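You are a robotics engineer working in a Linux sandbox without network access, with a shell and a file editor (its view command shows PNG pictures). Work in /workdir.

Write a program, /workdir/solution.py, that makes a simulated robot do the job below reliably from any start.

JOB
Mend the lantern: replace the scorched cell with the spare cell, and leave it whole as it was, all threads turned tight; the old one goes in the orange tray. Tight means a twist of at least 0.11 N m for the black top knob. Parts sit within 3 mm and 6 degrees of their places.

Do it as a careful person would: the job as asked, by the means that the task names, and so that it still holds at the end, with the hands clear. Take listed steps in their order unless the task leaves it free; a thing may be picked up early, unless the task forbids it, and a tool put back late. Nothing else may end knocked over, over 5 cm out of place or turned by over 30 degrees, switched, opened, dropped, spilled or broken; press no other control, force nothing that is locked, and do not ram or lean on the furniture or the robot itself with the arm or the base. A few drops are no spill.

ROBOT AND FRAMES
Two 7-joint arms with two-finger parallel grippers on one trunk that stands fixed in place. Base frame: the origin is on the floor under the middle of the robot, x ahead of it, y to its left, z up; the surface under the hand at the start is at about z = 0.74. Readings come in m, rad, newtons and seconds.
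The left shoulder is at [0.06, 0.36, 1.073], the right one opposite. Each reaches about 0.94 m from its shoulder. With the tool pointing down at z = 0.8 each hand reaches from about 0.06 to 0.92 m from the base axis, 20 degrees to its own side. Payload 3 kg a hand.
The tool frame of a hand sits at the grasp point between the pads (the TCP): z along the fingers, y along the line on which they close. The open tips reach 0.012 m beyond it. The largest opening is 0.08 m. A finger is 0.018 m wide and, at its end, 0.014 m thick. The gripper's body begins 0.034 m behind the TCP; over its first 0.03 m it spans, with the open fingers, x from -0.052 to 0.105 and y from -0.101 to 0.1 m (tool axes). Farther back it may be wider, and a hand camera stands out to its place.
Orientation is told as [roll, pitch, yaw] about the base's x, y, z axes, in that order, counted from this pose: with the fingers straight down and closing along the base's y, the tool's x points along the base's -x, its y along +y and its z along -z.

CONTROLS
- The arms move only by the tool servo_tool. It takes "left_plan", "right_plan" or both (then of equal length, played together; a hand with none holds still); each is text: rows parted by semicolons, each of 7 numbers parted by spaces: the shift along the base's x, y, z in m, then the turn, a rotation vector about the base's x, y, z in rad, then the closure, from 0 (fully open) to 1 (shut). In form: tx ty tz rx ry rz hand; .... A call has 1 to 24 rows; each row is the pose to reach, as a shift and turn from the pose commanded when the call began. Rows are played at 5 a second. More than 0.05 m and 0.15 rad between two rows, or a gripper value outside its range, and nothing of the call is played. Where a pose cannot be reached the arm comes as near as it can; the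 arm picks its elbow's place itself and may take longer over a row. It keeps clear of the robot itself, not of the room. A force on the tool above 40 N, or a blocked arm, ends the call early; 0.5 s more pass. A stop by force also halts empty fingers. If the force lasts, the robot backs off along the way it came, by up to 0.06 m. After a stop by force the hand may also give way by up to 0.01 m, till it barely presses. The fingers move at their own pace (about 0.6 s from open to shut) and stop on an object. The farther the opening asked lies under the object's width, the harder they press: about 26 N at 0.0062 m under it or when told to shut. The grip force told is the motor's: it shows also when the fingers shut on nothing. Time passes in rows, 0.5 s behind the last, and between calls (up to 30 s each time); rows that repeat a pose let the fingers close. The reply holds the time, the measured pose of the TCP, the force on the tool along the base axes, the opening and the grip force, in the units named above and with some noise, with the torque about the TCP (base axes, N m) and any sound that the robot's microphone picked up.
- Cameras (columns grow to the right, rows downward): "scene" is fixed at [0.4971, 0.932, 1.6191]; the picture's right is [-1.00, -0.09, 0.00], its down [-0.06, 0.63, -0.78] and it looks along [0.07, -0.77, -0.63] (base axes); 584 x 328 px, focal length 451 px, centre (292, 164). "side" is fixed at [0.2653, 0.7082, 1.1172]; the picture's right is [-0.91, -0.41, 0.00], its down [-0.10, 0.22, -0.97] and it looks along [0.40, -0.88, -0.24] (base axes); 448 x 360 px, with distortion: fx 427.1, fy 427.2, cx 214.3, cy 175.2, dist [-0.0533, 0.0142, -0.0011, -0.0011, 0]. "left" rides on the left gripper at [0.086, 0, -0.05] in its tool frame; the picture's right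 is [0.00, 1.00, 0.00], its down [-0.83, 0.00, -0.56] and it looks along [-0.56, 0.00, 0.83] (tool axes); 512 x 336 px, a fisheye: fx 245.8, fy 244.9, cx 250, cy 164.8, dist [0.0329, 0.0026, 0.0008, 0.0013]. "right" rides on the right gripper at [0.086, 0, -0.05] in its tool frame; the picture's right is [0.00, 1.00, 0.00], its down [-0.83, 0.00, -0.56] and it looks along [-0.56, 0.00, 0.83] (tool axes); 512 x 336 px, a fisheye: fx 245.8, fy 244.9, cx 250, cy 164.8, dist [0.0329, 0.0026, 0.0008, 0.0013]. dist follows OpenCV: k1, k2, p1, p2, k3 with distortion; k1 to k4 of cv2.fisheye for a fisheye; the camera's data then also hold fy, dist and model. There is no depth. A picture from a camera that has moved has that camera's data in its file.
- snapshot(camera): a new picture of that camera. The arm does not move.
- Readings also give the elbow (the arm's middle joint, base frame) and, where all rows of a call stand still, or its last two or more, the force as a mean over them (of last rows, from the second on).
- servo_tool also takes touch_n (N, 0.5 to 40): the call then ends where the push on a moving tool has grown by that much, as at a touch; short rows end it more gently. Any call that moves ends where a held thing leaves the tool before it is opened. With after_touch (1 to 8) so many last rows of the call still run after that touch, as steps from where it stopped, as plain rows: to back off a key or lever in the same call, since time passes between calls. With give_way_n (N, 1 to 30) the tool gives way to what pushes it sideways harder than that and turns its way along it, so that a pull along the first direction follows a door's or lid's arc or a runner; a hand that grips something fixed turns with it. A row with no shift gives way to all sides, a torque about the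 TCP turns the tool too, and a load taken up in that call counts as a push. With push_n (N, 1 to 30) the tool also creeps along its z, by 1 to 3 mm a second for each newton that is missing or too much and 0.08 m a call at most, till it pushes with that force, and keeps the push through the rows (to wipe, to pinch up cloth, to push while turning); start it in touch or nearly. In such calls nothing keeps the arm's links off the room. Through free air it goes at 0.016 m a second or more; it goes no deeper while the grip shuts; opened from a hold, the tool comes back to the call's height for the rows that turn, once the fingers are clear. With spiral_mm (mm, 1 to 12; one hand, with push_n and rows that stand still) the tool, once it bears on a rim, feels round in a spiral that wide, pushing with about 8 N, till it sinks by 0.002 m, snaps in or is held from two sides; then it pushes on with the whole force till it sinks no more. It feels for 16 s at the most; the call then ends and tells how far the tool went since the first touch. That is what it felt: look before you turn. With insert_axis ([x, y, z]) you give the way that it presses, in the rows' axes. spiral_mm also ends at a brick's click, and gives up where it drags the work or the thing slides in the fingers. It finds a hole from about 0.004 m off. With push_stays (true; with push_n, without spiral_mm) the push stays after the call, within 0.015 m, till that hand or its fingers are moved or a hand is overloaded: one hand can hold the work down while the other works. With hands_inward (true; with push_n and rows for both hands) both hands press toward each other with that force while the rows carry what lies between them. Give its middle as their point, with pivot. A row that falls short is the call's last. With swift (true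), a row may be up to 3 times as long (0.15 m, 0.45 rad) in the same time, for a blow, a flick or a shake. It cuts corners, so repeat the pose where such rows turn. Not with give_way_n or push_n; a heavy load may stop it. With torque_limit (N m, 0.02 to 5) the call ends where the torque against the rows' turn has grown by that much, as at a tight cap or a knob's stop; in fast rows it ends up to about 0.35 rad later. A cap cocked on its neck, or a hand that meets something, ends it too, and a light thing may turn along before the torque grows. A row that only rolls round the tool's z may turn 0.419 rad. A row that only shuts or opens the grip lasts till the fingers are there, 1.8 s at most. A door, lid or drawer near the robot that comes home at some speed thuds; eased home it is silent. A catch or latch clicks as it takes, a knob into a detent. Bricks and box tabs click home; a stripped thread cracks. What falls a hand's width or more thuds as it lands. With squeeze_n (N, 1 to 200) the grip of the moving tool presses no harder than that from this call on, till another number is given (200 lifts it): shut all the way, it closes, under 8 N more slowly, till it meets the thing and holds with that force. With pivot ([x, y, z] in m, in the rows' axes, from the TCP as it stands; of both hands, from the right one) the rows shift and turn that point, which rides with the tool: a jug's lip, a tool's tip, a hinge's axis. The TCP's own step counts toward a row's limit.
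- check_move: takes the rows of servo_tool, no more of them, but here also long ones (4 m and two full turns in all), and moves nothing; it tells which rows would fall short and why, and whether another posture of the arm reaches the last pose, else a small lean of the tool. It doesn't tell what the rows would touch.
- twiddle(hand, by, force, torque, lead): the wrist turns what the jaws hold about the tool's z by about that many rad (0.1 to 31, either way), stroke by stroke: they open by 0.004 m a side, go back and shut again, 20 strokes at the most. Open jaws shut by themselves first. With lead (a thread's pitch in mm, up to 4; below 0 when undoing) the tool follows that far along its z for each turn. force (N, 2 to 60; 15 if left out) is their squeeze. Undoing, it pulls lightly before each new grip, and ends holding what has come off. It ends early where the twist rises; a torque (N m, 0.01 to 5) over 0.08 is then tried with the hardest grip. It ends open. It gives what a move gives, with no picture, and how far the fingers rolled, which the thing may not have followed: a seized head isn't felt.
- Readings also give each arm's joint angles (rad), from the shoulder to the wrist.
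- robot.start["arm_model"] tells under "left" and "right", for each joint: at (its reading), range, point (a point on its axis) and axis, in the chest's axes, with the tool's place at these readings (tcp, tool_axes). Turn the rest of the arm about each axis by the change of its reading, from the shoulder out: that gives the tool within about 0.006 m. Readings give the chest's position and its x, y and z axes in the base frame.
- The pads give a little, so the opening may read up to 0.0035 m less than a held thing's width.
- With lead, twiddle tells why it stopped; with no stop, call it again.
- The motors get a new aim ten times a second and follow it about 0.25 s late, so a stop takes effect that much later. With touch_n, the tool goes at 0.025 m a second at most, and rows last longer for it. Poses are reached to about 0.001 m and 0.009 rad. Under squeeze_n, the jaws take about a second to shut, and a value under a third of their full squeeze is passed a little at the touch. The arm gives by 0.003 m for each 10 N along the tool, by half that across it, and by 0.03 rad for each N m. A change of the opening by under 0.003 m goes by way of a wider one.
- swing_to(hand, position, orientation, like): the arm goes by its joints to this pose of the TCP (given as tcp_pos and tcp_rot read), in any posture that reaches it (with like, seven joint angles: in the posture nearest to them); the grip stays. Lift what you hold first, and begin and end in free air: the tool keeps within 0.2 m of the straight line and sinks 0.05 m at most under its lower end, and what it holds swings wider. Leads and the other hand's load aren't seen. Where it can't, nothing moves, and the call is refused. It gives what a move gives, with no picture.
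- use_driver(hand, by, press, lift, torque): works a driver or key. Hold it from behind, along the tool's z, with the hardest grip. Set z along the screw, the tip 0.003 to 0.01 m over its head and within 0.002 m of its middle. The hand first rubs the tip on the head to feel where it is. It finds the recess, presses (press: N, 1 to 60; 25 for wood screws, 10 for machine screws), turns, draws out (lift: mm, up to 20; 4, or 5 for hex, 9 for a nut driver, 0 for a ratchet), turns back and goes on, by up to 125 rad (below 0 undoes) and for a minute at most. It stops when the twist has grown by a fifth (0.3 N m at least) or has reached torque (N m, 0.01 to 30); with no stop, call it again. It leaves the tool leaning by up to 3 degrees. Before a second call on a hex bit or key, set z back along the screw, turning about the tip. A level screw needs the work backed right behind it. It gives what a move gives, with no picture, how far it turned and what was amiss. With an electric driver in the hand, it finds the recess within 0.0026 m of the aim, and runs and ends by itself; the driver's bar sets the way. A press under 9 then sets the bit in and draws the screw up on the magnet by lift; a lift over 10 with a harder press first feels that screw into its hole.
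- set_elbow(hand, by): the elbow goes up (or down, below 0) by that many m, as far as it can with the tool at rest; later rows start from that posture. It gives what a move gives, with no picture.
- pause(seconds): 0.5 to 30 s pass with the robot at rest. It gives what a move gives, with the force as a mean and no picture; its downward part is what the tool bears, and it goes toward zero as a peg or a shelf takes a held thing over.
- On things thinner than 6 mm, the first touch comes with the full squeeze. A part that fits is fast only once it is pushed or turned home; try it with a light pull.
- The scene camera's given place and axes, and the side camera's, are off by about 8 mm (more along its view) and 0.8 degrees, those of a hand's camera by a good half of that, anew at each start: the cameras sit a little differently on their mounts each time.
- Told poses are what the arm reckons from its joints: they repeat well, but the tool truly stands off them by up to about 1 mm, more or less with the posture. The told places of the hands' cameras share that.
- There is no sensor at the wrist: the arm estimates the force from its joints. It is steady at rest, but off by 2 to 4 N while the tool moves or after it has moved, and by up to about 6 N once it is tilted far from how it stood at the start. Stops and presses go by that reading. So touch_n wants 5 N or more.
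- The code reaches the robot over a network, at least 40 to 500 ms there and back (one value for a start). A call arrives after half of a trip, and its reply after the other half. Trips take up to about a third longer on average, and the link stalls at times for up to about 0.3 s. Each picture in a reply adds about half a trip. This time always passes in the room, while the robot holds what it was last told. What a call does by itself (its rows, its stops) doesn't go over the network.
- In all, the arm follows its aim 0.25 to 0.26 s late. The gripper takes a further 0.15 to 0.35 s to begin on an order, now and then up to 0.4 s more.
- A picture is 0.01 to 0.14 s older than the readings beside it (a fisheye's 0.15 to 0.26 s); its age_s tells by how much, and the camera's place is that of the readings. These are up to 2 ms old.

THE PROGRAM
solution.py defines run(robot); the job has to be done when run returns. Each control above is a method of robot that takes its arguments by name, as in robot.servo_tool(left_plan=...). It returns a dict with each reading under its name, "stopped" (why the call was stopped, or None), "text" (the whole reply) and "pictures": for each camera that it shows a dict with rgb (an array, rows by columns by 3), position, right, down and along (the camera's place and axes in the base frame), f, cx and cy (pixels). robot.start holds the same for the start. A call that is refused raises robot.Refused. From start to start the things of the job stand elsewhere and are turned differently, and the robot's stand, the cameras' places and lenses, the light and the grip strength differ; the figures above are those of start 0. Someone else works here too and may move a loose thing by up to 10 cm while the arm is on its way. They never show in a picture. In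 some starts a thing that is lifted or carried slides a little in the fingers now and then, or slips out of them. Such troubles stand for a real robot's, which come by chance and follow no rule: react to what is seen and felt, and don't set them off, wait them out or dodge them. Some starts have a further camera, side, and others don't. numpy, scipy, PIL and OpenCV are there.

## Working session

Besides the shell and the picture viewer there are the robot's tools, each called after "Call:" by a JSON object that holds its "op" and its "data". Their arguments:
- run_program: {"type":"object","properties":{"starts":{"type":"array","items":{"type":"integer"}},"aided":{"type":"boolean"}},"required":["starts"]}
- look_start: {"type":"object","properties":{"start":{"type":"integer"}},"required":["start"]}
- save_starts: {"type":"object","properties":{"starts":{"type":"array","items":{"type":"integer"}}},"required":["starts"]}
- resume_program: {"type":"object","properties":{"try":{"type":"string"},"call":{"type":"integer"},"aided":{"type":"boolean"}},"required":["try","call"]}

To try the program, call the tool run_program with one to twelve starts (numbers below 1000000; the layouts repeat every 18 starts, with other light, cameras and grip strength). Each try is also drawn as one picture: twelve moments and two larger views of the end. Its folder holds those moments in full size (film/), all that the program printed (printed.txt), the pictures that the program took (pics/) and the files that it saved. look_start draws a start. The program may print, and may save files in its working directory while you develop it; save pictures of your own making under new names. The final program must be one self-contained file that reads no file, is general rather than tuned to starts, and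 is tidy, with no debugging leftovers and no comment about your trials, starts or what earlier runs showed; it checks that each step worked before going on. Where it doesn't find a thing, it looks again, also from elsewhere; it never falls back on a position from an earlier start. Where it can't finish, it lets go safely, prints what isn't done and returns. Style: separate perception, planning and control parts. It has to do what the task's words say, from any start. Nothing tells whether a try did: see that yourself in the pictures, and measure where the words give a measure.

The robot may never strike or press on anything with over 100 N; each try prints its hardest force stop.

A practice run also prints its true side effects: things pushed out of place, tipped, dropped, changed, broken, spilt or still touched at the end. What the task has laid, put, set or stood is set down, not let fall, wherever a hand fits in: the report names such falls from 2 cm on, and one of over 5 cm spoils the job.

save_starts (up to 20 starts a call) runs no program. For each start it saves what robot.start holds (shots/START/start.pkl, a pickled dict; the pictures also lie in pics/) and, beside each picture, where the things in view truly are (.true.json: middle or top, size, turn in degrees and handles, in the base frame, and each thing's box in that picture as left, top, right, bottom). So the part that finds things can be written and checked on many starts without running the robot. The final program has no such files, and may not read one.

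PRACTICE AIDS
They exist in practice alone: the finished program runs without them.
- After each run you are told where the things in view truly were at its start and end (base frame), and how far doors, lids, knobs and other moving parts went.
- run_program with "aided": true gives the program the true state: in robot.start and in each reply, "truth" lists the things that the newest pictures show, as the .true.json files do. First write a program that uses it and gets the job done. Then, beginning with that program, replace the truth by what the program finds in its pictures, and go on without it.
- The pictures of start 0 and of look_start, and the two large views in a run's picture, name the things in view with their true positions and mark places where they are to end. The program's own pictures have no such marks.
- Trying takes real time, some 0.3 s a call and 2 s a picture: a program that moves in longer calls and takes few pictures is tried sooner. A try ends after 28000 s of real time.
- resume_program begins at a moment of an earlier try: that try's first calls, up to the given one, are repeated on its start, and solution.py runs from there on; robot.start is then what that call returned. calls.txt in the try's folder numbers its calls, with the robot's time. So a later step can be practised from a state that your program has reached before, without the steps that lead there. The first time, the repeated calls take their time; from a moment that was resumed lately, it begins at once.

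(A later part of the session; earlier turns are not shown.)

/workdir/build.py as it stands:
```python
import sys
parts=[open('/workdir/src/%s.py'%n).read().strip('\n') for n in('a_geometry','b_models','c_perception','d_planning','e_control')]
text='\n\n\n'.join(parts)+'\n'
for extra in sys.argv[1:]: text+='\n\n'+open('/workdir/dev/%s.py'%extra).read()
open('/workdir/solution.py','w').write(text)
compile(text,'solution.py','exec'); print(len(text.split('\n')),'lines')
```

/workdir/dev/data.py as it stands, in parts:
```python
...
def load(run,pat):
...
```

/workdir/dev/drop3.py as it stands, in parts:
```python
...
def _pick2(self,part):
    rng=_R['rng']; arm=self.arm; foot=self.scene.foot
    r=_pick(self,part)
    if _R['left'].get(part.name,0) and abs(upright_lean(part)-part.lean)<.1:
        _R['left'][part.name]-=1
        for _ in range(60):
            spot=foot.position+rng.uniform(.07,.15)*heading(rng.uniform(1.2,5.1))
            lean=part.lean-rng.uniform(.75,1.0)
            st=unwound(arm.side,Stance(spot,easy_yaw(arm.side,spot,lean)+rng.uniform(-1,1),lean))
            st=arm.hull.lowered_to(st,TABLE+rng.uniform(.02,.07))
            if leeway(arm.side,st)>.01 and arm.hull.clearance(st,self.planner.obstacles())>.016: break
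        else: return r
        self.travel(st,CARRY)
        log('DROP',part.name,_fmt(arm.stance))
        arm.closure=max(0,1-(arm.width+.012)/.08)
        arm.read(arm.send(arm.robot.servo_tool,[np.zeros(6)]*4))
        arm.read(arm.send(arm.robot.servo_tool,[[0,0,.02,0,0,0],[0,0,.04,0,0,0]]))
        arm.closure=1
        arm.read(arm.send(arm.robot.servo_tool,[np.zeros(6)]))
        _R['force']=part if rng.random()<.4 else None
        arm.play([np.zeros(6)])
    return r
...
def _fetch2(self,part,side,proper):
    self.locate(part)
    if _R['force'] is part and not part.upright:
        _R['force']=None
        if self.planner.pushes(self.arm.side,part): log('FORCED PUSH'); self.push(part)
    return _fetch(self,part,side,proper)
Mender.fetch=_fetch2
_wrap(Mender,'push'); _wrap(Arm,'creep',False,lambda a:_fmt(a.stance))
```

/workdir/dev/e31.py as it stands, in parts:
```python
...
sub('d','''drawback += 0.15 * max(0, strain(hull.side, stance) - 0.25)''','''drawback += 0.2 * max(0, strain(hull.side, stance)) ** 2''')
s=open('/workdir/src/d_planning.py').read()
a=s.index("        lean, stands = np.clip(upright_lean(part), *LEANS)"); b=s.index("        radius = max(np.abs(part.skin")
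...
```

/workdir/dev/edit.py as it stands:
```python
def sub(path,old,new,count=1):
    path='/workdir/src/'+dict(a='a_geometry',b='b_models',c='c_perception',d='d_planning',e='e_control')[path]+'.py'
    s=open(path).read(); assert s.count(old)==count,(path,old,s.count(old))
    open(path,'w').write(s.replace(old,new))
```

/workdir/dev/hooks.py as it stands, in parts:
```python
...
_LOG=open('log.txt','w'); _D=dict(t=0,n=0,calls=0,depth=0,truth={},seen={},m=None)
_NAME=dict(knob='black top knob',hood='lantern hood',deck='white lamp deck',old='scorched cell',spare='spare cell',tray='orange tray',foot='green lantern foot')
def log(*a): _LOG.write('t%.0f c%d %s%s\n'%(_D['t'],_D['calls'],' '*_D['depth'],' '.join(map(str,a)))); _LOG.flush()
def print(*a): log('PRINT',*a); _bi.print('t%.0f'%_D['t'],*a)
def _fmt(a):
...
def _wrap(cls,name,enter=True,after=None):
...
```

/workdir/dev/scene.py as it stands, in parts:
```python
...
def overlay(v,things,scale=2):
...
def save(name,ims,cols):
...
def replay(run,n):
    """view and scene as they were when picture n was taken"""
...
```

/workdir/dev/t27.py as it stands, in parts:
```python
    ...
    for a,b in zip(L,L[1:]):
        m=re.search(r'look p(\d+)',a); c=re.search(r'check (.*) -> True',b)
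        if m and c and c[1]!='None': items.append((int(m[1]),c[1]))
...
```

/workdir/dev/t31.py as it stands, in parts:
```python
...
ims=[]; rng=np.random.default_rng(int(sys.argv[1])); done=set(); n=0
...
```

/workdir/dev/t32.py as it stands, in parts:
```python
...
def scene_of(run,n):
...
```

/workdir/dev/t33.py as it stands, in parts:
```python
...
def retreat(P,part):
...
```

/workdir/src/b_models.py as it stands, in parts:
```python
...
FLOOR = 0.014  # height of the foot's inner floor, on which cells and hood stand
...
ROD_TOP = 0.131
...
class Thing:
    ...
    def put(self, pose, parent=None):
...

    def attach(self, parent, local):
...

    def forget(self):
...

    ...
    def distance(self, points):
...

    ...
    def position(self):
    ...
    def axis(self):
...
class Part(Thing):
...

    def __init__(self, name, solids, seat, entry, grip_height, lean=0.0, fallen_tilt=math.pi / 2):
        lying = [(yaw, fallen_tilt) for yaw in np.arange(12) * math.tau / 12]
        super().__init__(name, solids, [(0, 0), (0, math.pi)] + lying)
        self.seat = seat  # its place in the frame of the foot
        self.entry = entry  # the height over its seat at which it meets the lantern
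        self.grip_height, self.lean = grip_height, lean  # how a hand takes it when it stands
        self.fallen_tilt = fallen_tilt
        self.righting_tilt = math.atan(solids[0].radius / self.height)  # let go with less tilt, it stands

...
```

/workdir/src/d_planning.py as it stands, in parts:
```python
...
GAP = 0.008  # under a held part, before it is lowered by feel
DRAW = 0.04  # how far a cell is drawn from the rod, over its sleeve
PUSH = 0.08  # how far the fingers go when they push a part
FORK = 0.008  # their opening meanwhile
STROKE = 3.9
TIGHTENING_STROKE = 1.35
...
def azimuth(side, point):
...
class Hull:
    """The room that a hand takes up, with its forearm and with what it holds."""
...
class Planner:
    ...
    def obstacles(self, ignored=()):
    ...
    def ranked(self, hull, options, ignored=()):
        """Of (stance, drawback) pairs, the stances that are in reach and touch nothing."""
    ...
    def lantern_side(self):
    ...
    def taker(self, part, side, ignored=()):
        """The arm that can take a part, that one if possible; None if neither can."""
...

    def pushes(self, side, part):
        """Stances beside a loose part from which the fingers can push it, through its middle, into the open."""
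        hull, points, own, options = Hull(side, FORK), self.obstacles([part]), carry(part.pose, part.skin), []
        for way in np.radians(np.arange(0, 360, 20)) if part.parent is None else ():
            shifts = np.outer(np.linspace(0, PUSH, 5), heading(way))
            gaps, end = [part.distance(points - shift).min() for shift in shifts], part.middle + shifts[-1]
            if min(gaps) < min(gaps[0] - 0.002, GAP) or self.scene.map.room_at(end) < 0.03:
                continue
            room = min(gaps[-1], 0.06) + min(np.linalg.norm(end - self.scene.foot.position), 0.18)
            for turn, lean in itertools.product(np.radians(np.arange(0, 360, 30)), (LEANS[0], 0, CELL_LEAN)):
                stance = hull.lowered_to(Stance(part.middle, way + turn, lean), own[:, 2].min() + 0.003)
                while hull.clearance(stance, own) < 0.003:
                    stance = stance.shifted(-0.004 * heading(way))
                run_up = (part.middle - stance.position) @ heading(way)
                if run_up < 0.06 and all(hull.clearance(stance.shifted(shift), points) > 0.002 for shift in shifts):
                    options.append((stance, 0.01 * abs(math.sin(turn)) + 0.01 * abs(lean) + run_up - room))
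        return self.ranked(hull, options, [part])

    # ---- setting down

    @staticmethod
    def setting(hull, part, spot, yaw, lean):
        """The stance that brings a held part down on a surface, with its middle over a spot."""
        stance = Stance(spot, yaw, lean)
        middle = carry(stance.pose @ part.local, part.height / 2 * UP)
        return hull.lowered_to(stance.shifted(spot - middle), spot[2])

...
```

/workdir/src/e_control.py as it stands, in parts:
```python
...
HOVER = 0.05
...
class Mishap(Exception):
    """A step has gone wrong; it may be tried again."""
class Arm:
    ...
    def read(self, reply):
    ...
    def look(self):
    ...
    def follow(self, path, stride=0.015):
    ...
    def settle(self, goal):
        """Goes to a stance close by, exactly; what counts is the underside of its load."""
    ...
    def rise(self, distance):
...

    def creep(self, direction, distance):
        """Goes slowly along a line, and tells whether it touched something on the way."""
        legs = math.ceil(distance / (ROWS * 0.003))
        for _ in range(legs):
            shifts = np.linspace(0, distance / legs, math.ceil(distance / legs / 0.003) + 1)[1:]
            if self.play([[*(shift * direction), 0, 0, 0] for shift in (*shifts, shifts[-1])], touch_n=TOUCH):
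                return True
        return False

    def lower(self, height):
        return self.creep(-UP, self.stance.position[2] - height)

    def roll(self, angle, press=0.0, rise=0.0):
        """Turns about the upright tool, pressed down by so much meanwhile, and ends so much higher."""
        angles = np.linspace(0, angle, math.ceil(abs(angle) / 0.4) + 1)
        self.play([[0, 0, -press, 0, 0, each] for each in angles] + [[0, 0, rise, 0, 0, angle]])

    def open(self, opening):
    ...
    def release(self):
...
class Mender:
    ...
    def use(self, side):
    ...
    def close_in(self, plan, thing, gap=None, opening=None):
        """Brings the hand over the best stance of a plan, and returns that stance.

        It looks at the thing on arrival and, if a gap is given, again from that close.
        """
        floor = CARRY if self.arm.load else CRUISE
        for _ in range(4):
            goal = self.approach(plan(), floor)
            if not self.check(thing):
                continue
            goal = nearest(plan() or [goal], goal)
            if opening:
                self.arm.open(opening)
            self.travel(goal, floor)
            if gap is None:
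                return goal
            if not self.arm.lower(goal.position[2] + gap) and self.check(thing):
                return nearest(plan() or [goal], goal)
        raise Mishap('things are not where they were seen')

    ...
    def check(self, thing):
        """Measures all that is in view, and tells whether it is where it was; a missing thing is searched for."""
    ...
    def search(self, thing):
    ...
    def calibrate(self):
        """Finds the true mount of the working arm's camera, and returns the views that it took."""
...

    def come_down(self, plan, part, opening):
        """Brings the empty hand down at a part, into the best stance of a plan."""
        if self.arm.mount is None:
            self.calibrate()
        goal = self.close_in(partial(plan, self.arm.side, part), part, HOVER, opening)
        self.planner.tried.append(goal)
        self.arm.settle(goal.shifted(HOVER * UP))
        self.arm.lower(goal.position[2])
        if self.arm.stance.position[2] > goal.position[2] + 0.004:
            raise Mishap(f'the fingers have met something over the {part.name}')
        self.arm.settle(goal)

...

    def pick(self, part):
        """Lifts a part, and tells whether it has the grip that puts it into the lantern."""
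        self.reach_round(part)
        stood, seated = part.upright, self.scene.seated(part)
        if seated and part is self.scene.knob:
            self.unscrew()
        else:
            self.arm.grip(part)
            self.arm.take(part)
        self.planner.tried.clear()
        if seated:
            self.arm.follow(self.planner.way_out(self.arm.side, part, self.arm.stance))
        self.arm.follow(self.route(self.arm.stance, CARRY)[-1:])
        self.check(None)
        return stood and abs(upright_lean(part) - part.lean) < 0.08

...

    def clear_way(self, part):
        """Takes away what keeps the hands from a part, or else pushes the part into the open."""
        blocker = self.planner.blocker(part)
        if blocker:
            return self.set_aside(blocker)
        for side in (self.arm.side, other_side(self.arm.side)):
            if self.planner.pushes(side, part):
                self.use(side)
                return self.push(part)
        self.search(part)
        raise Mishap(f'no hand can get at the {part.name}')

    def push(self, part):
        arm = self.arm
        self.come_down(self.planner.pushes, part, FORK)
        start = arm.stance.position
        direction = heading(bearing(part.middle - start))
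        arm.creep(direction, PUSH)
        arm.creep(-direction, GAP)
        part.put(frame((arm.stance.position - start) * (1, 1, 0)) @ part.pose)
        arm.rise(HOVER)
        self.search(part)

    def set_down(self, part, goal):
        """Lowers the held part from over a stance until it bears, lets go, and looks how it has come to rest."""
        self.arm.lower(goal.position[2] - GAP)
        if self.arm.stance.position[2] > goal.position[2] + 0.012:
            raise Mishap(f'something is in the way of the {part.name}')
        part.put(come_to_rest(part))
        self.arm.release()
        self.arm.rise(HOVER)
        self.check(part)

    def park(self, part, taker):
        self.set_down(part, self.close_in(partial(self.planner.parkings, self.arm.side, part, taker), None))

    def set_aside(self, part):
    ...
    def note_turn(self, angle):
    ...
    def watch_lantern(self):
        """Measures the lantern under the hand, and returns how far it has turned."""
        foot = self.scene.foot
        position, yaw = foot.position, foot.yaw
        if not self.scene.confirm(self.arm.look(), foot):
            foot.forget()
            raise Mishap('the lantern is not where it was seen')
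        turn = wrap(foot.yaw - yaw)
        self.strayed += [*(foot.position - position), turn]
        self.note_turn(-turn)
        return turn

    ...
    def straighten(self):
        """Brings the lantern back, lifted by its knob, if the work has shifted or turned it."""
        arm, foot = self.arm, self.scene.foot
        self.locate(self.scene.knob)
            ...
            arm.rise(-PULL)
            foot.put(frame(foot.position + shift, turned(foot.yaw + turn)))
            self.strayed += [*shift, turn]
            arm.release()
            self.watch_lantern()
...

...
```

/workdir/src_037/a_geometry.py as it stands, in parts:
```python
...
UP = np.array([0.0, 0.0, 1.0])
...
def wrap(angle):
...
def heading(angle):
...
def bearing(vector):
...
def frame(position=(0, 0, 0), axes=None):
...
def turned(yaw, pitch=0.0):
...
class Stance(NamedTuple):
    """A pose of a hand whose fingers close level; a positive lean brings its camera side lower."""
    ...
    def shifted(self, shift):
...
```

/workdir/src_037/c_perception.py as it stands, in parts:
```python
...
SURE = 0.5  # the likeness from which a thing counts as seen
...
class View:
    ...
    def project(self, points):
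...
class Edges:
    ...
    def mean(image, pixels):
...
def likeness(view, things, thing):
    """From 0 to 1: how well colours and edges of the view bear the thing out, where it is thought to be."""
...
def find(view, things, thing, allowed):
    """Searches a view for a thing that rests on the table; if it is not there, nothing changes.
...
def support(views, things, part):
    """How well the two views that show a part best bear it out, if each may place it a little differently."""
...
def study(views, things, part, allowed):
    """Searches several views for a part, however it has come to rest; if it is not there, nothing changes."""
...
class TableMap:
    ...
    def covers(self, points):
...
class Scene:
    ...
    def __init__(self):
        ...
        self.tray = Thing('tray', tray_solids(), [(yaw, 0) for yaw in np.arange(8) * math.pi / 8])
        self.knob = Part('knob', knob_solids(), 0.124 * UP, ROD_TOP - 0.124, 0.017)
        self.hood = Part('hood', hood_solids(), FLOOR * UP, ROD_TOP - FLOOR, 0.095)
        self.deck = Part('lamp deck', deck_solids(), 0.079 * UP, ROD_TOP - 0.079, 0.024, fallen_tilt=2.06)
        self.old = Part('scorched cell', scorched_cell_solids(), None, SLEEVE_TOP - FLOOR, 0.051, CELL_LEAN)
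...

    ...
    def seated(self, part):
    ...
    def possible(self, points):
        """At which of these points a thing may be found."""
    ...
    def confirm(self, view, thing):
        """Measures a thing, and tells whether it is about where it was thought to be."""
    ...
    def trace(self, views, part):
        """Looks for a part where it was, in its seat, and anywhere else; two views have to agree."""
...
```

```bash
cd /workdir/dev; cat > e39.py <<'EOF'
from edit import sub
import re
s=open('/workdir/src/d_planning.py').read()
a=s.index('    def pushes(self'); b=s.index('    # ---- setting down')
s=s[:a]+'''    def retreat(self, part):
        """A short, free shift of the lantern that lets a hand get at a loose part; None if there is none."""
        foot, side = self.scene.foot, self.lantern_side()
        pose, points = foot.pose, self.obstacles([foot])
        away, least_gap = bearing(foot.position - part.middle), min(GAP, foot.distance(points).min() - 0.001)
        for length, turn in itertools.product((0.03, 0.05, 0.08), sorted(np.radians(np.arange(-120, 121, 20)), key=abs)):
            shift = length * heading(away + turn)
            if all(foot.distance(points - share * shift).min() > least_gap for share in np.linspace(0.2, 1, 5)):
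                foot.put(frame(shift) @ pose)
                helps = self.lantern_side() == side and self.taker(part, side, self.scene.strewn)
                foot.put(pose)
                if helps and self.scene.map.covers(foot.position + shift):
                    return shift
        return None

    def holds(self, side, height):
        """Stances with the fingers round the lantern's axis, at that height over the table."""
        point = self.scene.foot.position + height * UP
        options = [(Stance(point, azimuth(side, point) + turn), 0.005 * abs(turn)) for turn in (0, 1, -1, 2)]
        return self.ranked(Hull(side, 0.08), options, [self.scene.foot])

'''+s[b:]
s=s.replace('''PUSH = 0.08  # how far the fingers go when they push a part
FORK = 0.008  # their opening meanwhile
''','')
open('/workdir/src/d_planning.py','w').write(s)

s=open('/workdir/src/e_control.py').read()
a=s.index('    def creep(self'); b=s.index('    def roll(self')
old=open('/workdir/src_037/e_control.py').read()
s=s[:a]+old[old.index('    def lower(self'):old.index('    def roll(self')]+s[b:]
a=s.index('    def come_down(self'); b=s.index('    def pick(self')
s=s[:a]+'''    def come_down(self, plan, thing, opening):
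        """Brings the open fingers down into the best stance of a plan."""
        if self.arm.mount is None:
            self.calibrate()
        goal = self.close_in(plan, thing, HOVER, opening)
        self.arm.settle(goal.shifted(HOVER * UP))
        self.arm.lower(goal.position[2])
        if self.arm.stance.position[2] > goal.position[2] + 0.004:
            raise Mishap(f'the fingers have met something over the {thing.name}')
        self.arm.settle(goal)

    def reach_round(self, part):
        self.come_down(partial(self.planner.grasps, self.arm.side, part), part, self.planner.opening(part))

'''+s[b:]
a=s.index('    def clear_way(self'); b=s.index('    def set_down(self')
s=s[:a]+'''    def clear_way(self, part):
        """Takes away what keeps the hands from a part: another part, or the lantern."""
        blocker = self.planner.blocker(part)
        shift = None if blocker or part.parent else self.planner.retreat(part)
        if blocker:
            self.set_aside(blocker)
        elif shift is not None:
            self.slide_lantern(shift)
        else:
            self.search(part)
            raise Mishap(f'no hand can get at the {part.name}')

    def slide_lantern(self, shift):
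        """Slides the open lantern over the table, held by its hood or else by its rod."""
        foot, hood = self.scene.foot, self.scene.hood
        height, opening = (FLOOR + hood.grip_height, 0.08) if self.scene.seated(hood) else (ROD_TOP - 0.003, 0.03)
        self.use(self.planner.lantern_side())
        self.come_down(partial(self.planner.holds, self.arm.side, height), foot, opening)
        self.arm.open(0)
        self.arm.follow([self.arm.stance.shifted(shift)], 0.004)
        before = foot.pose
        foot.put(frame(shift) @ before)
        self.arm.release()
        self.arm.rise(HOVER)
        self.check(foot)
        self.note_stray(before)

    def note_stray(self, before):
        """Notes how the work has moved the lantern since it had that pose, and returns how far it has turned."""
        foot = self.scene.foot
        turn = wrap(foot.yaw - bearing(before[:3, 0]))
        self.strayed += [*(foot.position - before[:3, 3]), turn]
        return turn

'''+s[b:]
open('/workdir/src/e_control.py','w').write(s)
sub('e','''        position, yaw = foot.position, foot.yaw
        if not self.scene.confirm(self.arm.look(), foot):
            foot.forget()
            raise Mishap('the lantern is not where it was seen')
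        turn = wrap(foot.yaw - yaw)
        self.strayed += [*(foot.position - position), turn]
        self.note_turn(-turn)
''','''        before = foot.pose
        if not self.scene.confirm(self.arm.look(), foot):
            foot.forget()
            raise Mishap('the lantern is not where it was seen')
        turn = self.note_stray(before)
        self.note_turn(-turn)
''')
sub('e','''            foot.put(frame(foot.position + shift, turned(foot.yaw + turn)))
            self.strayed += [*shift, turn]
''','''            before = foot.pose
            foot.put(frame(foot.position + shift, turned(foot.yaw + turn)))
            self.note_stray(before)
''')
sub('e','''            if opening:
                self.arm.open(opening)
''','''            if opening:
                self.planner.tried.append(goal)
                self.arm.open(opening)
''')
sub('b','''lean=0.0, fallen_tilt=math.pi / 2):
        lying = [(yaw, fallen_tilt) for yaw in np.arange(12) * math.tau / 12]
''','''lean=0.0, fallen_tilts=(math.pi / 2,)):
        lying = list(itertools.product(np.arange(12) * math.tau / 12, fallen_tilts))
''')
sub('b','self.fallen_tilt = fallen_tilt\n','self.fallen_tilt = fallen_tilts[0]  # how it lies when it is laid down\n')
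sub('c','0.024, fallen_tilt=2.06)','0.024, fallen_tilts=(2.04,))')
sub('c','ROD_TOP - 0.124, 0.017)','ROD_TOP - 0.124, 0.017, fallen_tilts=(math.pi / 2, 1.0))')
EOF
python e39.py; cd ..; python build.py; grep -n "SURE =\|ATTITUDES =" -A2 src/c_perception.py
cd dev; cat > t34.py <<'EOF'
# which pose do find and study choose for a dropped knob?
from t32 import *
import glob,re
def err(part,m):
    a=m['all'][NAME['knob']]; return 'tilt %3.0f/%s e%s'%(math.degrees(math.acos(np.clip(part.axis[2],-1,1))),a.get('tilt'),((part.middle-a['centre'])*1e3).round(0))
for run in sys.argv[1:]:
    L=open('/workdir/runs/%s/log.txt'%run).read().split('\n'); seen=collections.Counter()
    for f in sorted(glob.glob('/workdir/runs/%s/p*_v.pkl'%run)):
        n=int(f[-9:-6]); p,m=pickle.load(open(f,'rb'))
        a=m['all'].get(NAME['knob'])
        if NAME['knob'] not in m['seen'] or a.get('tilt',0)<30 or a['centre'][2]>.757 or m['state']['knob'][1]=='hand': continue
        key=tuple(np.round(a['centre'],2)); seen[key]+=1
        if seen[key]>7: continue
        v,S,P=scene_of(run,n); 
        if np.linalg.norm(v.pose[:3,3]-a['centre'])>.35: continue
        S.knob.forget(); t0=time.time(); ok=find(v,S.things,S.knob,lambda q:S.possible(q)&(np.linalg.norm(q-a['centre'],axis=-1)<.15))
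        print(run,n,'d%.2f'%np.linalg.norm(v.pose[:3,3]-a['centre']),ok and err(S.knob,m),ok and '%.2f'%likeness(v,S.things,S.knob),'%.1fs'%(time.time()-t0),flush=True)
EOF
export OMP_NUM_THREADS=1;  (timeout 560 python t34.py 040_start14 040_start7 040_start2 > /tmp/a1.txt 2>&1 &  timeout 560 python t34.py 040_start10 040_start12 040_start15 > /tmp/a2.txt 2>&1; wait); cat /tmp/a1.txt /tmp/a2.txt
```

```text
2067 lines
22:SURE = 0.5  # the likeness from which a thing counts as seen
23-WORK_AREA = np.array([[0.3, -0.8], [1.05, 0.6]])
24:ATTITUDES = [turned(math.tau * index / count, math.radians(tilt))  # of a round part, all over the sphere
25-             for tilt, count in zip(range(0, 181, 30), (1, 6, 10, 12, 10, 6, 1)) for index in range(count)]
26-
040_start14 40 d0.29 tilt  90/90 e[0. 0. 0.] 0.88 0.6s
040_start14 41 d0.29 tilt   0/90 e[-2.  3. -5.] 0.84 0.7s
040_start14 42 d0.29 tilt   0/90 e[-1.  3. -5.] 0.81 0.7s
040_start14 43 d0.23 False False 0.6s
040_start14 44 d0.21 False False 0.6s
040_start14 45 d0.29 False False 0.1s
040_start14 46 d0.23 False False 0.1s
040_start14 153 d0.29 tilt  90/90 e[-0.  0.  0.] 0.75 0.6s
040_start14 154 d0.29 tilt  57/90 e[-0.  2. -2.] 0.72 1.4s
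040_start14 155 d0.29 tilt   0/90 e[-3.  2. -5.] 0.78 0.7s
040_start14 156 d0.23 tilt   0/90 e[-3.  2. -5.] 0.78 0.8s
040_start14 157 d0.14 tilt  57/90 e[-1.  3. -2.] 0.73 0.7s
040_start14 158 d0.30 tilt   0/60 e[-2.  2. -3.] 0.77 1.2s
040_start14 159 d0.29 tilt  57/60 e[ 2.  0. -0.] 0.70 2.4s
040_start14 160 d0.28 False False 0.9s
040_start14 161 d0.17 tilt   0/60 e[-0. -3. -3.] 0.55 1.7s
040_start14 162 d0.30 tilt   0/60 e[-3.  0. -3.] 0.88 1.0s
040_start14 163 d0.30 False False 2.0s
040_start14 164 d0.29 tilt   0/60 e[-3.  1. -3.] 0.85 0.6s
040_start14 165 d0.22 tilt  57/60 e[ 1.  1. -0.] 0.85 0.7s
040_start14 166 d0.12 False False 2.6s
040_start14 167 d0.29 tilt   0/60 e[-3.  0. -3.] 0.86 1.1s
040_start14 168 d0.29 False False 1.7s
040_start7 40 d0.27 tilt  90/90 e[-1. -0. -0.] 0.86 0.6s
040_start7 41 d0.27 tilt  90/90 e[-1. -1.  0.] 0.88 0.9s
040_start7 42 d0.27 tilt  90/90 e[-1.  0.  0.] 0.91 0.7s
040_start7 43 d0.22 tilt  57/90 e[-2.  1. -2.] 0.87 0.7s
040_start7 44 d0.20 tilt  90/90 e[-1. -0.  0.] 0.84 0.6s
040_start7 45 d0.28 tilt  57/90 e[-2.  0. -2.] 0.89 0.7s
040_start7 46 d0.30 False False 0.4s
040_start7 51 d0.31 tilt  90/90 e[-1. -0.  0.] 0.86 0.6s
040_start7 52 d0.29 tilt  90/90 e[-0. -0.  0.] 0.81 0.6s
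040_start7 53 d0.30 tilt   0/90 e[-3.  2. -5.] 0.88 0.6s
040_start7 54 d0.28 tilt  90/90 e[-1.  0.  0.] 0.86 0.9s
040_start7 55 d0.20 False False 0.6s
040_start7 56 d0.12 False False 1.4s
040_start7 57 d0.12 tilt  90/90 e[-2. -0.  0.] 0.78 1.9s
040_start7 124 d0.28 tilt   0/54 e[-4.  1. -3.] 0.90 0.6s
040_start7 125 d0.28 tilt  90/54 e[ 1. -3.  2.] 0.79 1.9s
040_start7 126 d0.28 tilt   0/54 e[-4.  2. -3.] 0.92 1.0s
040_start7 127 d0.26 tilt   0/54 e[-3.  1. -3.] 0.84 0.7s
040_start7 128 d0.14 tilt   0/54 e[-3.  1. -3.] 0.74 1.2s
040_start2 40 d0.32 tilt   0/180 e[-5. -3. -0.] 0.89 0.5s
040_start2 41 d0.32 tilt   0/180 e[ 0. -7. -0.] 0.88 0.6s
040_start2 42 d0.29 tilt   0/180 e[-4.  4. -0.] 0.89 0.6s
040_start2 43 d0.26 tilt   0/180 e[-2. -5. -0.] 0.86 0.7s
040_start2 44 d0.25 tilt   0/180 e[-1. -5. -0.] 0.89 0.7s
040_start2 45 d0.32 tilt   0/180 e[-1. -4. -0.] 0.85 0.8s
040_start2 124 d0.16 tilt  90/90 e[1. 1. 0.] 0.80 1.0s
040_start2 125 d0.27 tilt  90/90 e[0. 1. 0.] 0.86 0.6s
040_start2 126 d0.16 tilt   0/90 e[-3.  4. -5.] 0.62 1.6s
040_start2 133 d0.29 tilt   0/180 e[-2. -2. -0.] 0.87 0.6s
040_start2 134 d0.31 tilt   0/180 e[ 3. -6. -0.] 0.88 0.6s
040_start2 135 d0.28 tilt   0/180 e[-2.  5. -0.] 0.90 0.6s
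040_start2 136 d0.22 tilt   0/180 e[-4.  4. -0.] 0.82 0.7s
040_start2 137 d0.12 tilt 180/180 e[1. 0. 0.] 0.91 0.8s
040_start2 140 d0.16 tilt  90/90 e[2. 0. 0.] 0.81 1.2s
040_start2 141 d0.22 tilt  90/90 e[1. 0. 0.] 0.94 0.7s
040_start2 142 d0.13 tilt  90/90 e[-6.  8. -0.] 0.92 0.8s
040_start10 40 d0.28 tilt   0/54 e[-1.  1. -3.] 0.82 0.6s
040_start10 41 d0.28 tilt   0/54 e[-0.  2. -3.] 0.64 0.7s
040_start10 42 d0.29 tilt   0/54 e[-1.  3. -3.] 0.92 0.7s
040_start10 43 d0.23 False False 0.1s
040_start10 44 d0.21 False False 0.1s
040_start10 45 d0.29 False False 0.1s
040_start10 46 d0.27 tilt   0/54 e[-1. -4. -3.] 0.62 0.8s
040_start10 73 d0.32 tilt   0/54 e[-2. -1. -3.] 0.75 0.9s
040_start10 74 d0.30 tilt   0/54 e[-1.  0. -3.] 0.67 1.0s
040_start10 75 d0.29 tilt   0/54 e[-1. -0. -3.] 0.65 1.0s
040_start10 76 d0.20 False False 2.0s
040_start10 77 d0.21 False False 2.3s
040_start10 78 d0.27 tilt   0/54 e[-3. -3. -3.] 0.86 1.8s
040_start10 79 d0.16 tilt   0/54 e[-3. -2. -3.] 0.73 2.1s
040_start10 112 d0.28 tilt   0/58 e[-4. -1. -3.] 0.91 0.6s
040_start10 113 d0.28 tilt   0/58 e[-2. -2. -3.] 0.82 1.4s
040_start10 114 d0.23 tilt   0/58 e[-4. -1. -3.] 0.91 1.0s
040_start10 115 d0.14 tilt  57/58 e[-0.  1. -0.] 0.88 0.7s
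040_start12 40 d0.29 tilt   0/180 e[-2. -3. -0.] 0.92 0.6s
040_start12 41 d0.31 tilt   0/180 e[ 3. -6. -0.] 0.87 0.9s
040_start12 42 d0.27 tilt   0/180 e[-3.  3. -0.] 0.92 1.1s
040_start12 43 d0.28 tilt   0/180 e[-1. -7. -0.] 0.87 0.7s
040_start12 44 d0.27 tilt   0/180 e[-1. -6. -0.] 0.91 0.7s
040_start12 45 d0.34 tilt   0/180 e[-1. -5. -0.] 0.90 0.6s
040_start12 122 d0.11 tilt  90/58 e[-0.  3.  2.] 0.63 0.8s
040_start12 123 d0.27 tilt   0/58 e[-2.  1. -3.] 0.84 1.1s
040_start12 124 d0.16 tilt  57/58 e[ 0.  0. -0.] 0.93 0.7s
040_start12 131 d0.28 tilt   0/180 e[-1. -2. -0.] 0.92 1.1s
040_start12 132 d0.31 tilt   0/180 e[ 4. -5. -0.] 0.92 1.0s
040_start12 133 d0.27 tilt   0/180 e[-1.  4. -0.] 0.92 1.5s
040_start12 134 d0.27 tilt   0/180 e[ 2.  1. -0.] 0.92 1.9s
040_start12 135 d0.16 tilt   0/180 e[ 2.  1. -0.] 0.73 1.9s
040_start12 138 d0.12 tilt  90/90 e[-3.  4.  0.] 0.69 1.1s
040_start12 139 d0.27 tilt  90/90 e[0. 0. 0.] 0.85 0.7s
040_start12 140 d0.15 tilt  90/90 e[ 0. -0.  0.] 0.82 0.7s
040_start15 40 d0.30 tilt   0/180 e[-3. -3. -0.] 0.89 0.6s
040_start15 41 d0.32 tilt   0/180 e[ 1. -7. -0.] 0.89 0.7s
040_start15 42 d0.27 tilt   0/180 e[-2.  3. -0.] 0.91 0.7s
040_start15 43 d0.24 tilt   0/180 e[ 1. -3. -0.] 0.82 0.7s
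040_start15 44 d0.22 tilt   0/180 e[ 1. -3. -0.] 0.82 0.6s
040_start15 45 d0.30 tilt   0/180 e[ 1. -2. -0.] 0.87 0.9s
040_start15 46 d0.22 False False 1.2s
```

```bash
cd /workdir/dev; cat > e40.py <<'EOF'
from edit import sub
sub('c','''def find(view, things, thing, allowed):
    """Searches a view for a thing that rests on the table; if it is not there, nothing changes.
''','''def find(view, things, thing, rests, allowed):
    """Searches a view for a thing that is on the table in one of these rests; if it is not there, nothing changes.
''')
sub('c','for rest in thing.rests:\n            axes','for rest in rests:\n            axes')
sub('c','''                    find(view, self.things, thing,
''','''                    rests = [(yaw, tilt) for yaw, tilt in thing.rests if abs(math.cos(tilt) - thing.axis[2]) < 0.2]
                    find(view, self.things, thing, rests,
''')
sub('c','find(view, self.things, thing, self.possible)','find(view, self.things, thing, thing.rests, self.possible)')
sub('c','''    before = part.parent, part.local
    part.put(frame())
    guesses = []
''','''    before = part.parent, part.local
    former = support(views, things, part) if part.known else 0
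    part.put(frame())
    guesses = []
''')
sub('c','''    best = SURE, None
    for _, pose in sorted(guesses, key=lambda guess: -guess[0])[:8]:''','''    best = max(SURE, former + 0.03), None
    for _, pose in sorted(guesses, key=lambda guess: -guess[0])[:8]:''')
sub('c','''    part.attach(*(before if best[1] is None else (None, best[1])))
    return best[1] is not None
''','''    part.attach(*(before if best[1] is None else (None, best[1])))
    return best[1] is not None or former > SURE
''')
sub('c','''however it has come to rest; if it is not there, nothing changes."""''','''however it has come to rest; it keeps its pose unless a better one is found."""''')
sub('c','''        if part.known and support(views, self.things, part) > SURE:
            return True
''','''        if part.known and part.parent and support(views, self.things, part) > SURE:
            return True
''')
EOF
python e40.py; cd ..; python build.py; cd dev
cat > t35.py <<'EOF'
# study on recorded triples of search views
from t32 import *
import glob,re
def err(part,a): return 'tilt %3.0f/%s e%s'%(math.degrees(math.acos(np.clip(part.axis[2],-1,1))),a.get('tilt'),((part.middle-a['centre'])*1e3).round(0))
KEY={'knob':'knob','lamp deck':'deck','hood':'hood','spare cell':'spare','scorched cell':'old'}
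for run in sys.argv[1:]:
    cur=None; count=collections.Counter()
    for l in open('/workdir/runs/%s/log.txt'%run):
        m=re.search(r' search ([a-z ]+?)( ->.*)?$',l)
        if m and not m[2]: cur=[]
        elif m and cur is not None:
            if len(cur)>=3 and m[1] in KEY:
                k=KEY[m[1]]; v,S,P=scene_of(run,cur[2]); mm=replay(run,cur[2])[2]; a=mm['all'].get(NAME[k]); part=getattr(S,k)
                key=(k,tuple(np.round(a['centre'],2))); count[key]+=1
                if count[key]<=3:
                    views=[replay(run,n)[0] for n in cur[:3]]; was=part.known and err(part,a); t0=time.time()
                    ok=S.trace(views,part); print(run,cur[0],k,'was',was,'->',ok and err(part,a),ok and '%.2f'%support(views,S.things,part),'%.1fs'%(time.time()-t0),flush=True)
            cur=None
        m=re.search(r'look p(\d+)',l)
        if m and cur is not None: cur.append(int(m[1]))
EOF
export OMP_NUM_THREADS=1;  (timeout 560 python t35.py 040_start14 040_start7 040_start2 040_start0 > /tmp/a1.txt 2>&1 &  timeout 560 python t35.py 040_start10 040_start12 040_start15 040_start5 > /tmp/a2.txt 2>&1; wait); cat /tmp/a1.txt /tmp/a2.txt
```

```text
2069 lines
040_start14 40 knob was False -> tilt  90/90 e[1. 0. 0.] 0.91 4.7s
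040_start14 51 deck was False -> tilt   0/0 e[-1.  1.  0.] 0.91 4.3s
040_start14 69 spare was False -> tilt  90/90 e[0. 1. 0.] 0.83 3.2s
040_start14 89 spare was False -> tilt   0/0 e[-0.  1.  0.] 0.71 4.7s
040_start14 95 spare was False -> tilt  90/90 e[0. 1. 0.] 0.85 3.3s
040_start14 118 deck was False -> tilt  29/29 e[0. 0. 0.] 0.89 5.4s
040_start14 123 deck was tilt  29/0 e[-3. -5. 11.] -> tilt   0/0 e[-0.  1.  0.] 0.91 4.5s
040_start14 128 deck was False -> tilt   0/0 e[-0.  1.  0.] 0.91 4.2s
040_start14 153 knob was False -> tilt  90/90 e[0. 1. 0.] 0.79 3.0s
040_start14 162 knob was tilt   0/60 e[-3.  0. -3.] -> tilt   0/60 e[-3.  0. -3.] 0.85 3.3s
040_start14 167 knob was tilt   0/60 e[-3.  0. -3.] -> tilt   0/60 e[-3.  0. -3.] 0.85 3.2s
040_start14 172 knob was tilt   0/60 e[-3.  0. -3.] -> tilt   0/60 e[-3.  0. -3.] 0.84 3.3s
040_start7 40 knob was False -> tilt  90/90 e[-1. -0.  0.] 0.86 2.7s
040_start7 51 deck was False -> tilt   0/0 e[-1.  0.  0.] 0.87 3.2s
040_start7 63 spare was False -> tilt  90/90 e[-1.  1.  0.] 0.80 6.8s
040_start7 74 spare was False -> tilt  90/90 e[-1.  0.  0.] 0.84 6.8s
040_start7 97 deck was False -> tilt   0/0 e[-1.  0.  0.] 0.90 3.2s
040_start7 124 knob was False -> tilt  57/54 e[-0.  1. -0.] 0.91 5.5s
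040_start7 184 old was tilt  90/90 e[-2.  4. -4.] -> tilt  90/90 e[-2.  4. -4.] 0.50 0.1s
040_start2 40 knob was False -> tilt 180/180 e[-1.  1. -0.] 0.92 3.7s
040_start2 51 deck was False -> tilt  42/42 e[ 1.  2. -1.] 0.90 3.0s
040_start2 70 spare was False -> tilt  90/90 e[0. 2. 0.] 0.81 4.1s
040_start2 98 deck was False -> tilt   0/0 e[1. 2. 0.] 0.89 3.0s
040_start2 133 knob was False -> tilt 180/180 e[ 1.  1. -0.] 0.90 4.3s
040_start10 40 knob was False -> tilt  57/54 e[-0. -1. -0.] 0.92 2.8s
040_start10 51 deck was False -> False False 2.1s
040_start10 64 spare was False -> tilt  90/90 e[0. 0. 0.] 0.78 5.7s
040_start10 90 deck was False -> tilt   0/0 e[-1.  0.  0.] 0.90 4.3s
040_start10 107 knob was False -> tilt  57/54 e[ 0.  0. -0.] 0.89 5.8s
040_start10 172 old was tilt  90/90 e[-1.  3. -5.] -> tilt  92/90 e[ 0. -0.  1.] 0.60 5.4s
040_start12 40 knob was False -> tilt 180/180 e[ 0.  0. -0.] 0.94 6.2s
040_start12 51 deck was False -> tilt   0/0 e[0. 0. 0.] 0.91 3.9s
040_start12 67 spare was False -> tilt  90/90 e[1. 0. 0.] 0.74 3.2s
040_start12 83 spare was False -> tilt  90/90 e[1. 0. 0.] 0.86 3.0s
040_start12 101 deck was False -> tilt   0/0 e[-0.  0.  0.] 0.91 4.3s
040_start12 131 knob was False -> tilt 180/180 e[ 1.  0. -0.] 0.94 7.1s
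040_start12 197 old was tilt  90/90 e[ 1.  3. -5.] -> tilt  90/90 e[ 1.  3. -5.] 0.59 0.1s
040_start15 40 knob was False -> tilt 180/180 e[ 2. -0. -0.] 0.93 3.7s
040_start15 51 deck was False -> tilt 117/117 e[-0. -1.  1.] 0.74 4.4s
040_start15 63 spare was False -> tilt  90/90 e[-0. -1.  0.] 0.83 6.9s
040_start5 40 knob was False -> tilt 180/180 e[ 0. -0. -0.] 0.94 5.9s
040_start5 51 deck was False -> tilt 117/116 e[-0. -0.  1.] 0.71 4.9s
040_start5 63 spare was False -> tilt  90/90 e[-1. -1.  0.] 0.82 5.5s
```

```bash
cd /workdir/dev; cat > t36.py <<'EOF'
from t32 import *
def err(part,a): return 'tilt %3.0f/%s e%s'%(math.degrees(math.acos(np.clip(part.axis[2],-1,1))),a.get('tilt'),((part.middle-a['centre'])*1e3).round(0))
run='040_start14'; ims=[]
for ns in((162,163,164),(167,168,169),(166,167,168,169)):
    v,S,P=scene_of(run,ns[-1]); a=replay(run,ns[-1])[2]['all'][NAME['knob']]; views=[replay(run,n)[0] for n in ns]
    print([round(likeness(v,S.things,S.knob),2) for v in views])
    S.knob.forget(); ok=study(views,S.things,S.knob,S.possible); print(ns,ok and err(S.knob,a),ok and support(views,S.things,S.knob),ok and [round(likeness(v,S.things,S.knob),2) for v in views])
for v in views:
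    px=v.project(np.array(a['centre']))*3; ims.append(cv2.getRectSubPix(overlay(v,S.things,3),(360,360),tuple(map(float,px))))
save('k.png',ims,4)
EOF
OMP_NUM_THREADS=1 python t36.py
```

```text
[0.88, 0.0, 0.84]
(162, 163, 164) tilt   0/60 e[-3.  2. -3.] 0.8580891280647609 [0.81, 0.0, 0.85]
[0.86, 0.0, 0.83]
(167, 168, 169) tilt   0/60 e[-2.  0. -3.] 0.8475765878826469 [0.85, 0.0, 0.86]
[0.21, 0.86, 0.0, 0.83]
(166, 167, 168, 169) tilt   0/60 e[-1.  0. -3.] 0.8514053312632809 [0.25, 0.7, 0.0, 0.82]
```

View /workdir/v/k.png

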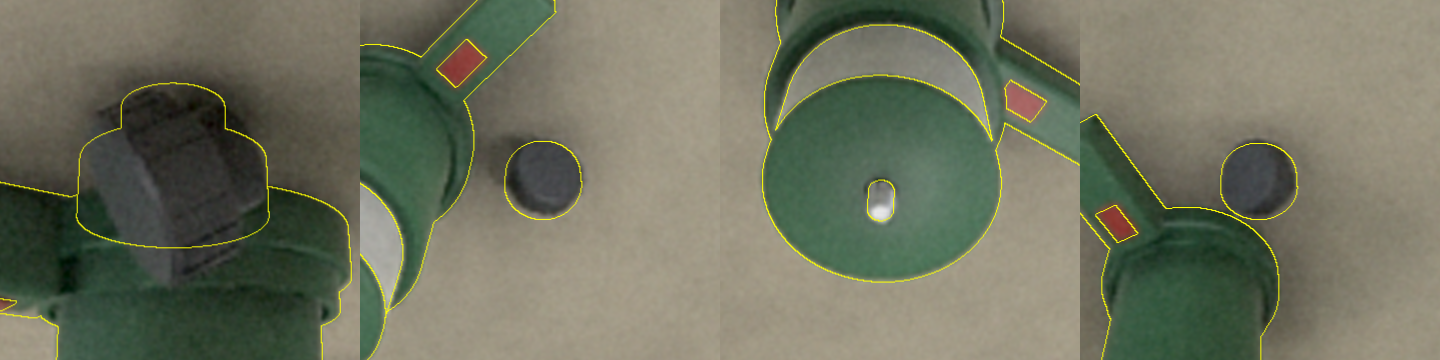

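```bash
cd /workdir/dev; cat > e41.py <<'EOF'
from edit import sub
sub('c','''    """How well the two views that show a part best bear it out, if each may place it a little differently."""''','''    """How well the views bear a part out, if each may place it a little differently; 0 unless two are sure of it."""''')
sub('c','''    return sorted(scores)[-2]
''','''    return np.mean(scores) if sorted(scores)[-2] > SURE else 0
''')
sub('c','best = max(SURE, former + 0.03), None','best = 1.04 * former, None')
sub('c','return best[1] is not None or former > SURE','return best[0] > 0')
sub('c','''        if len(views) < 2:
            return False
        if part.known and part.parent and support(views, self.things, part) > SURE:
''','''        if len(views) < 3:
            return False
        if part.known and part.parent and support(views, self.things, part):
''')
sub('c','''                if support(views, self.things, part) > SURE:
''','''                if support(views, self.things, part):
''')
sub('c','return len(views) > 2 and study(','return len(views) > 3 and study(')
sub('e','''        scene, views = self.scene, []
        near =''','''        scene, first, views = self.scene, self.arm.look(), []
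        near =''')
sub('e','scene.trace(views[-4:], thing)','scene.trace(views[-4:] + [first], thing)')
EOF
python e41.py; cd ..; python build.py; cd dev
python - <<'EOF'
s=open('t35.py').read()
s=s.replace("views=[replay(run,n)[0] for n in cur[:3]]","views=[replay(run,n)[0] for n in cur[:3]+[cur[0]-1]]")
open('t35.py','w').write(s)
EOF
export OMP_NUM_THREADS=1;  (timeout 560 python t35.py 040_start14 040_start7 040_start2 040_start0 > /tmp/a1.txt 2>&1 &  timeout 560 python t35.py 040_start10 040_start12 040_start15 040_start5 > /tmp/a2.txt 2>&1; wait); cat /tmp/a1.txt /tmp/a2.txt
```

```text
2069 lines
040_start14 40 knob was False -> tilt  90/90 e[1. 0. 0.] 0.68 8.1s
040_start14 51 deck was False -> tilt   0/0 e[-1.  1.  0.] 0.68 7.6s
040_start14 69 spare was False -> tilt  90/90 e[0. 1. 0.] 0.63 7.4s
040_start14 89 spare was False -> tilt   0/0 e[-0.  1.  0.] 0.56 8.3s
040_start14 95 spare was False -> tilt  90/90 e[0. 1. 0.] 0.64 3.6s
040_start14 118 deck was False -> tilt  29/29 e[0. 0. 0.] 0.67 7.9s
040_start14 123 deck was tilt  29/0 e[-3. -5. 11.] -> tilt   0/0 e[-0.  1.  0.] 0.71 8.8s
040_start14 128 deck was False -> tilt   0/0 e[-0.  1.  0.] 0.89 7.1s
040_start14 153 knob was False -> tilt  90/90 e[0. 1. 0.] 0.60 8.1s
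040_start14 162 knob was tilt   0/60 e[-3.  0. -3.] -> tilt   0/60 e[-3.  0. -3.] 0.44 9.1s
040_start14 167 knob was tilt   0/60 e[-3.  0. -3.] -> tilt  57/60 e[ 1.  0. -0.] 0.56 4.3s
040_start14 172 knob was tilt   0/60 e[-3.  0. -3.] -> tilt  57/60 e[ 1.  1. -0.] 0.56 4.3s
040_start7 40 knob was False -> tilt  90/90 e[-1. -0.  0.] 0.66 8.6s
040_start7 51 deck was False -> tilt   0/0 e[0. 2. 0.] 0.68 4.0s
040_start7 63 spare was False -> tilt  90/90 e[-1.  1.  0.] 0.60 9.5s
040_start7 74 spare was False -> tilt  90/90 e[-1.  0.  0.] 0.63 7.6s
040_start7 97 deck was False -> tilt   0/0 e[-1.  0.  0.] 0.67 4.2s
040_start7 124 knob was False -> tilt  57/54 e[-0.  1. -0.] 0.66 7.1s
040_start7 184 old was tilt  90/90 e[-2.  4. -4.] -> tilt  90/90 e[-2.  4. -4.] 0.48 0.2s
040_start2 40 knob was False -> tilt 180/180 e[-1.  1. -0.] 0.69 6.8s
040_start2 51 deck was False -> tilt  42/42 e[ 1.  2. -1.] 0.68 4.2s
040_start2 70 spare was False -> tilt  90/90 e[0. 2. 0.] 0.58 6.2s
040_start2 98 deck was False -> tilt   0/0 e[1. 2. 0.] 0.66 4.3s
040_start2 133 knob was False -> tilt 180/180 e[ 1.  1. -0.] 0.67 8.1s
040_start10 40 knob was False -> tilt  57/54 e[-0. -1. -0.] 0.65 6.9s
040_start10 51 deck was False -> False False 3.4s
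040_start10 64 spare was False -> tilt  90/90 e[0. 0. 0.] 0.61 6.7s
040_start10 90 deck was False -> tilt   0/0 e[-1.  0.  0.] 0.67 4.7s
040_start10 107 knob was False -> tilt  57/54 e[ 0.  0. -0.] 0.85 5.9s
040_start10 172 old was tilt  90/90 e[-1.  3. -5.] -> tilt  91/90 e[ 0. -0.  1.] 0.44 6.4s
040_start12 40 knob was False -> tilt 180/180 e[ 2.  0. -0.] 0.69 7.3s
040_start12 51 deck was False -> tilt   0/0 e[0. 0. 0.] 0.68 4.9s
040_start12 67 spare was False -> tilt  90/90 e[1. 0. 0.] 0.57 3.3s
040_start12 83 spare was False -> tilt  90/90 e[1. 0. 0.] 0.64 4.0s
040_start12 101 deck was False -> tilt   0/0 e[-0.  0.  0.] 0.67 7.3s
040_start12 131 knob was False -> tilt 180/180 e[ 1.  0. -0.] 0.70 8.3s
040_start12 197 old was tilt  90/90 e[ 1.  3. -5.] -> tilt  90/90 e[ 1.  3. -5.] 0.50 0.1s
040_start15 40 knob was False -> tilt 180/180 e[ 2. -0. -0.] 0.69 7.8s
040_start15 51 deck was False -> tilt 117/117 e[-0. -1.  1.] 0.54 5.6s
040_start15 63 spare was False -> tilt  90/90 e[-0. -0.  0.] 0.61 9.2s
040_start5 40 knob was False -> tilt 180/180 e[ 1.  0. -0.] 0.70 7.6s
040_start5 51 deck was False -> tilt 117/116 e[-0. -0.  1.] 0.54 8.7s
040_start5 63 spare was False -> tilt  90/90 e[-1. -1.  0.] 0.61 7.3s
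```

```bash
cd /workdir; python - <<'EOF'
s=open('dev/drop3.py').read()
s=s.replace("if self.planner.pushes(self.arm.side,part): log('FORCED PUSH'); self.push(part)","shift=self.planner.retreat(part)\n        if shift is not None: log('FORCED SLIDE'); self.slide_lantern(shift)")
s=s.replace("_wrap(Mender,'push'); _wrap(Arm,'creep',False,lambda a:_fmt(a.stance))","_wrap(Mender,'slide_lantern'); _wrap(Mender,'slide_lantern',False,lambda m:'strayed %s'%m.strayed.round(3))")
s=s.replace("rng.random()<.4","rng.random()<.3")
open('dev/drop3.py','w').write(s)
EOF
python build.py hooks drop3; awk 'length>120{print FILENAME": "FNR}' src/*
```

```text
2208 lines
src/c_perception.py: 437
src/d_planning.py: 301
```

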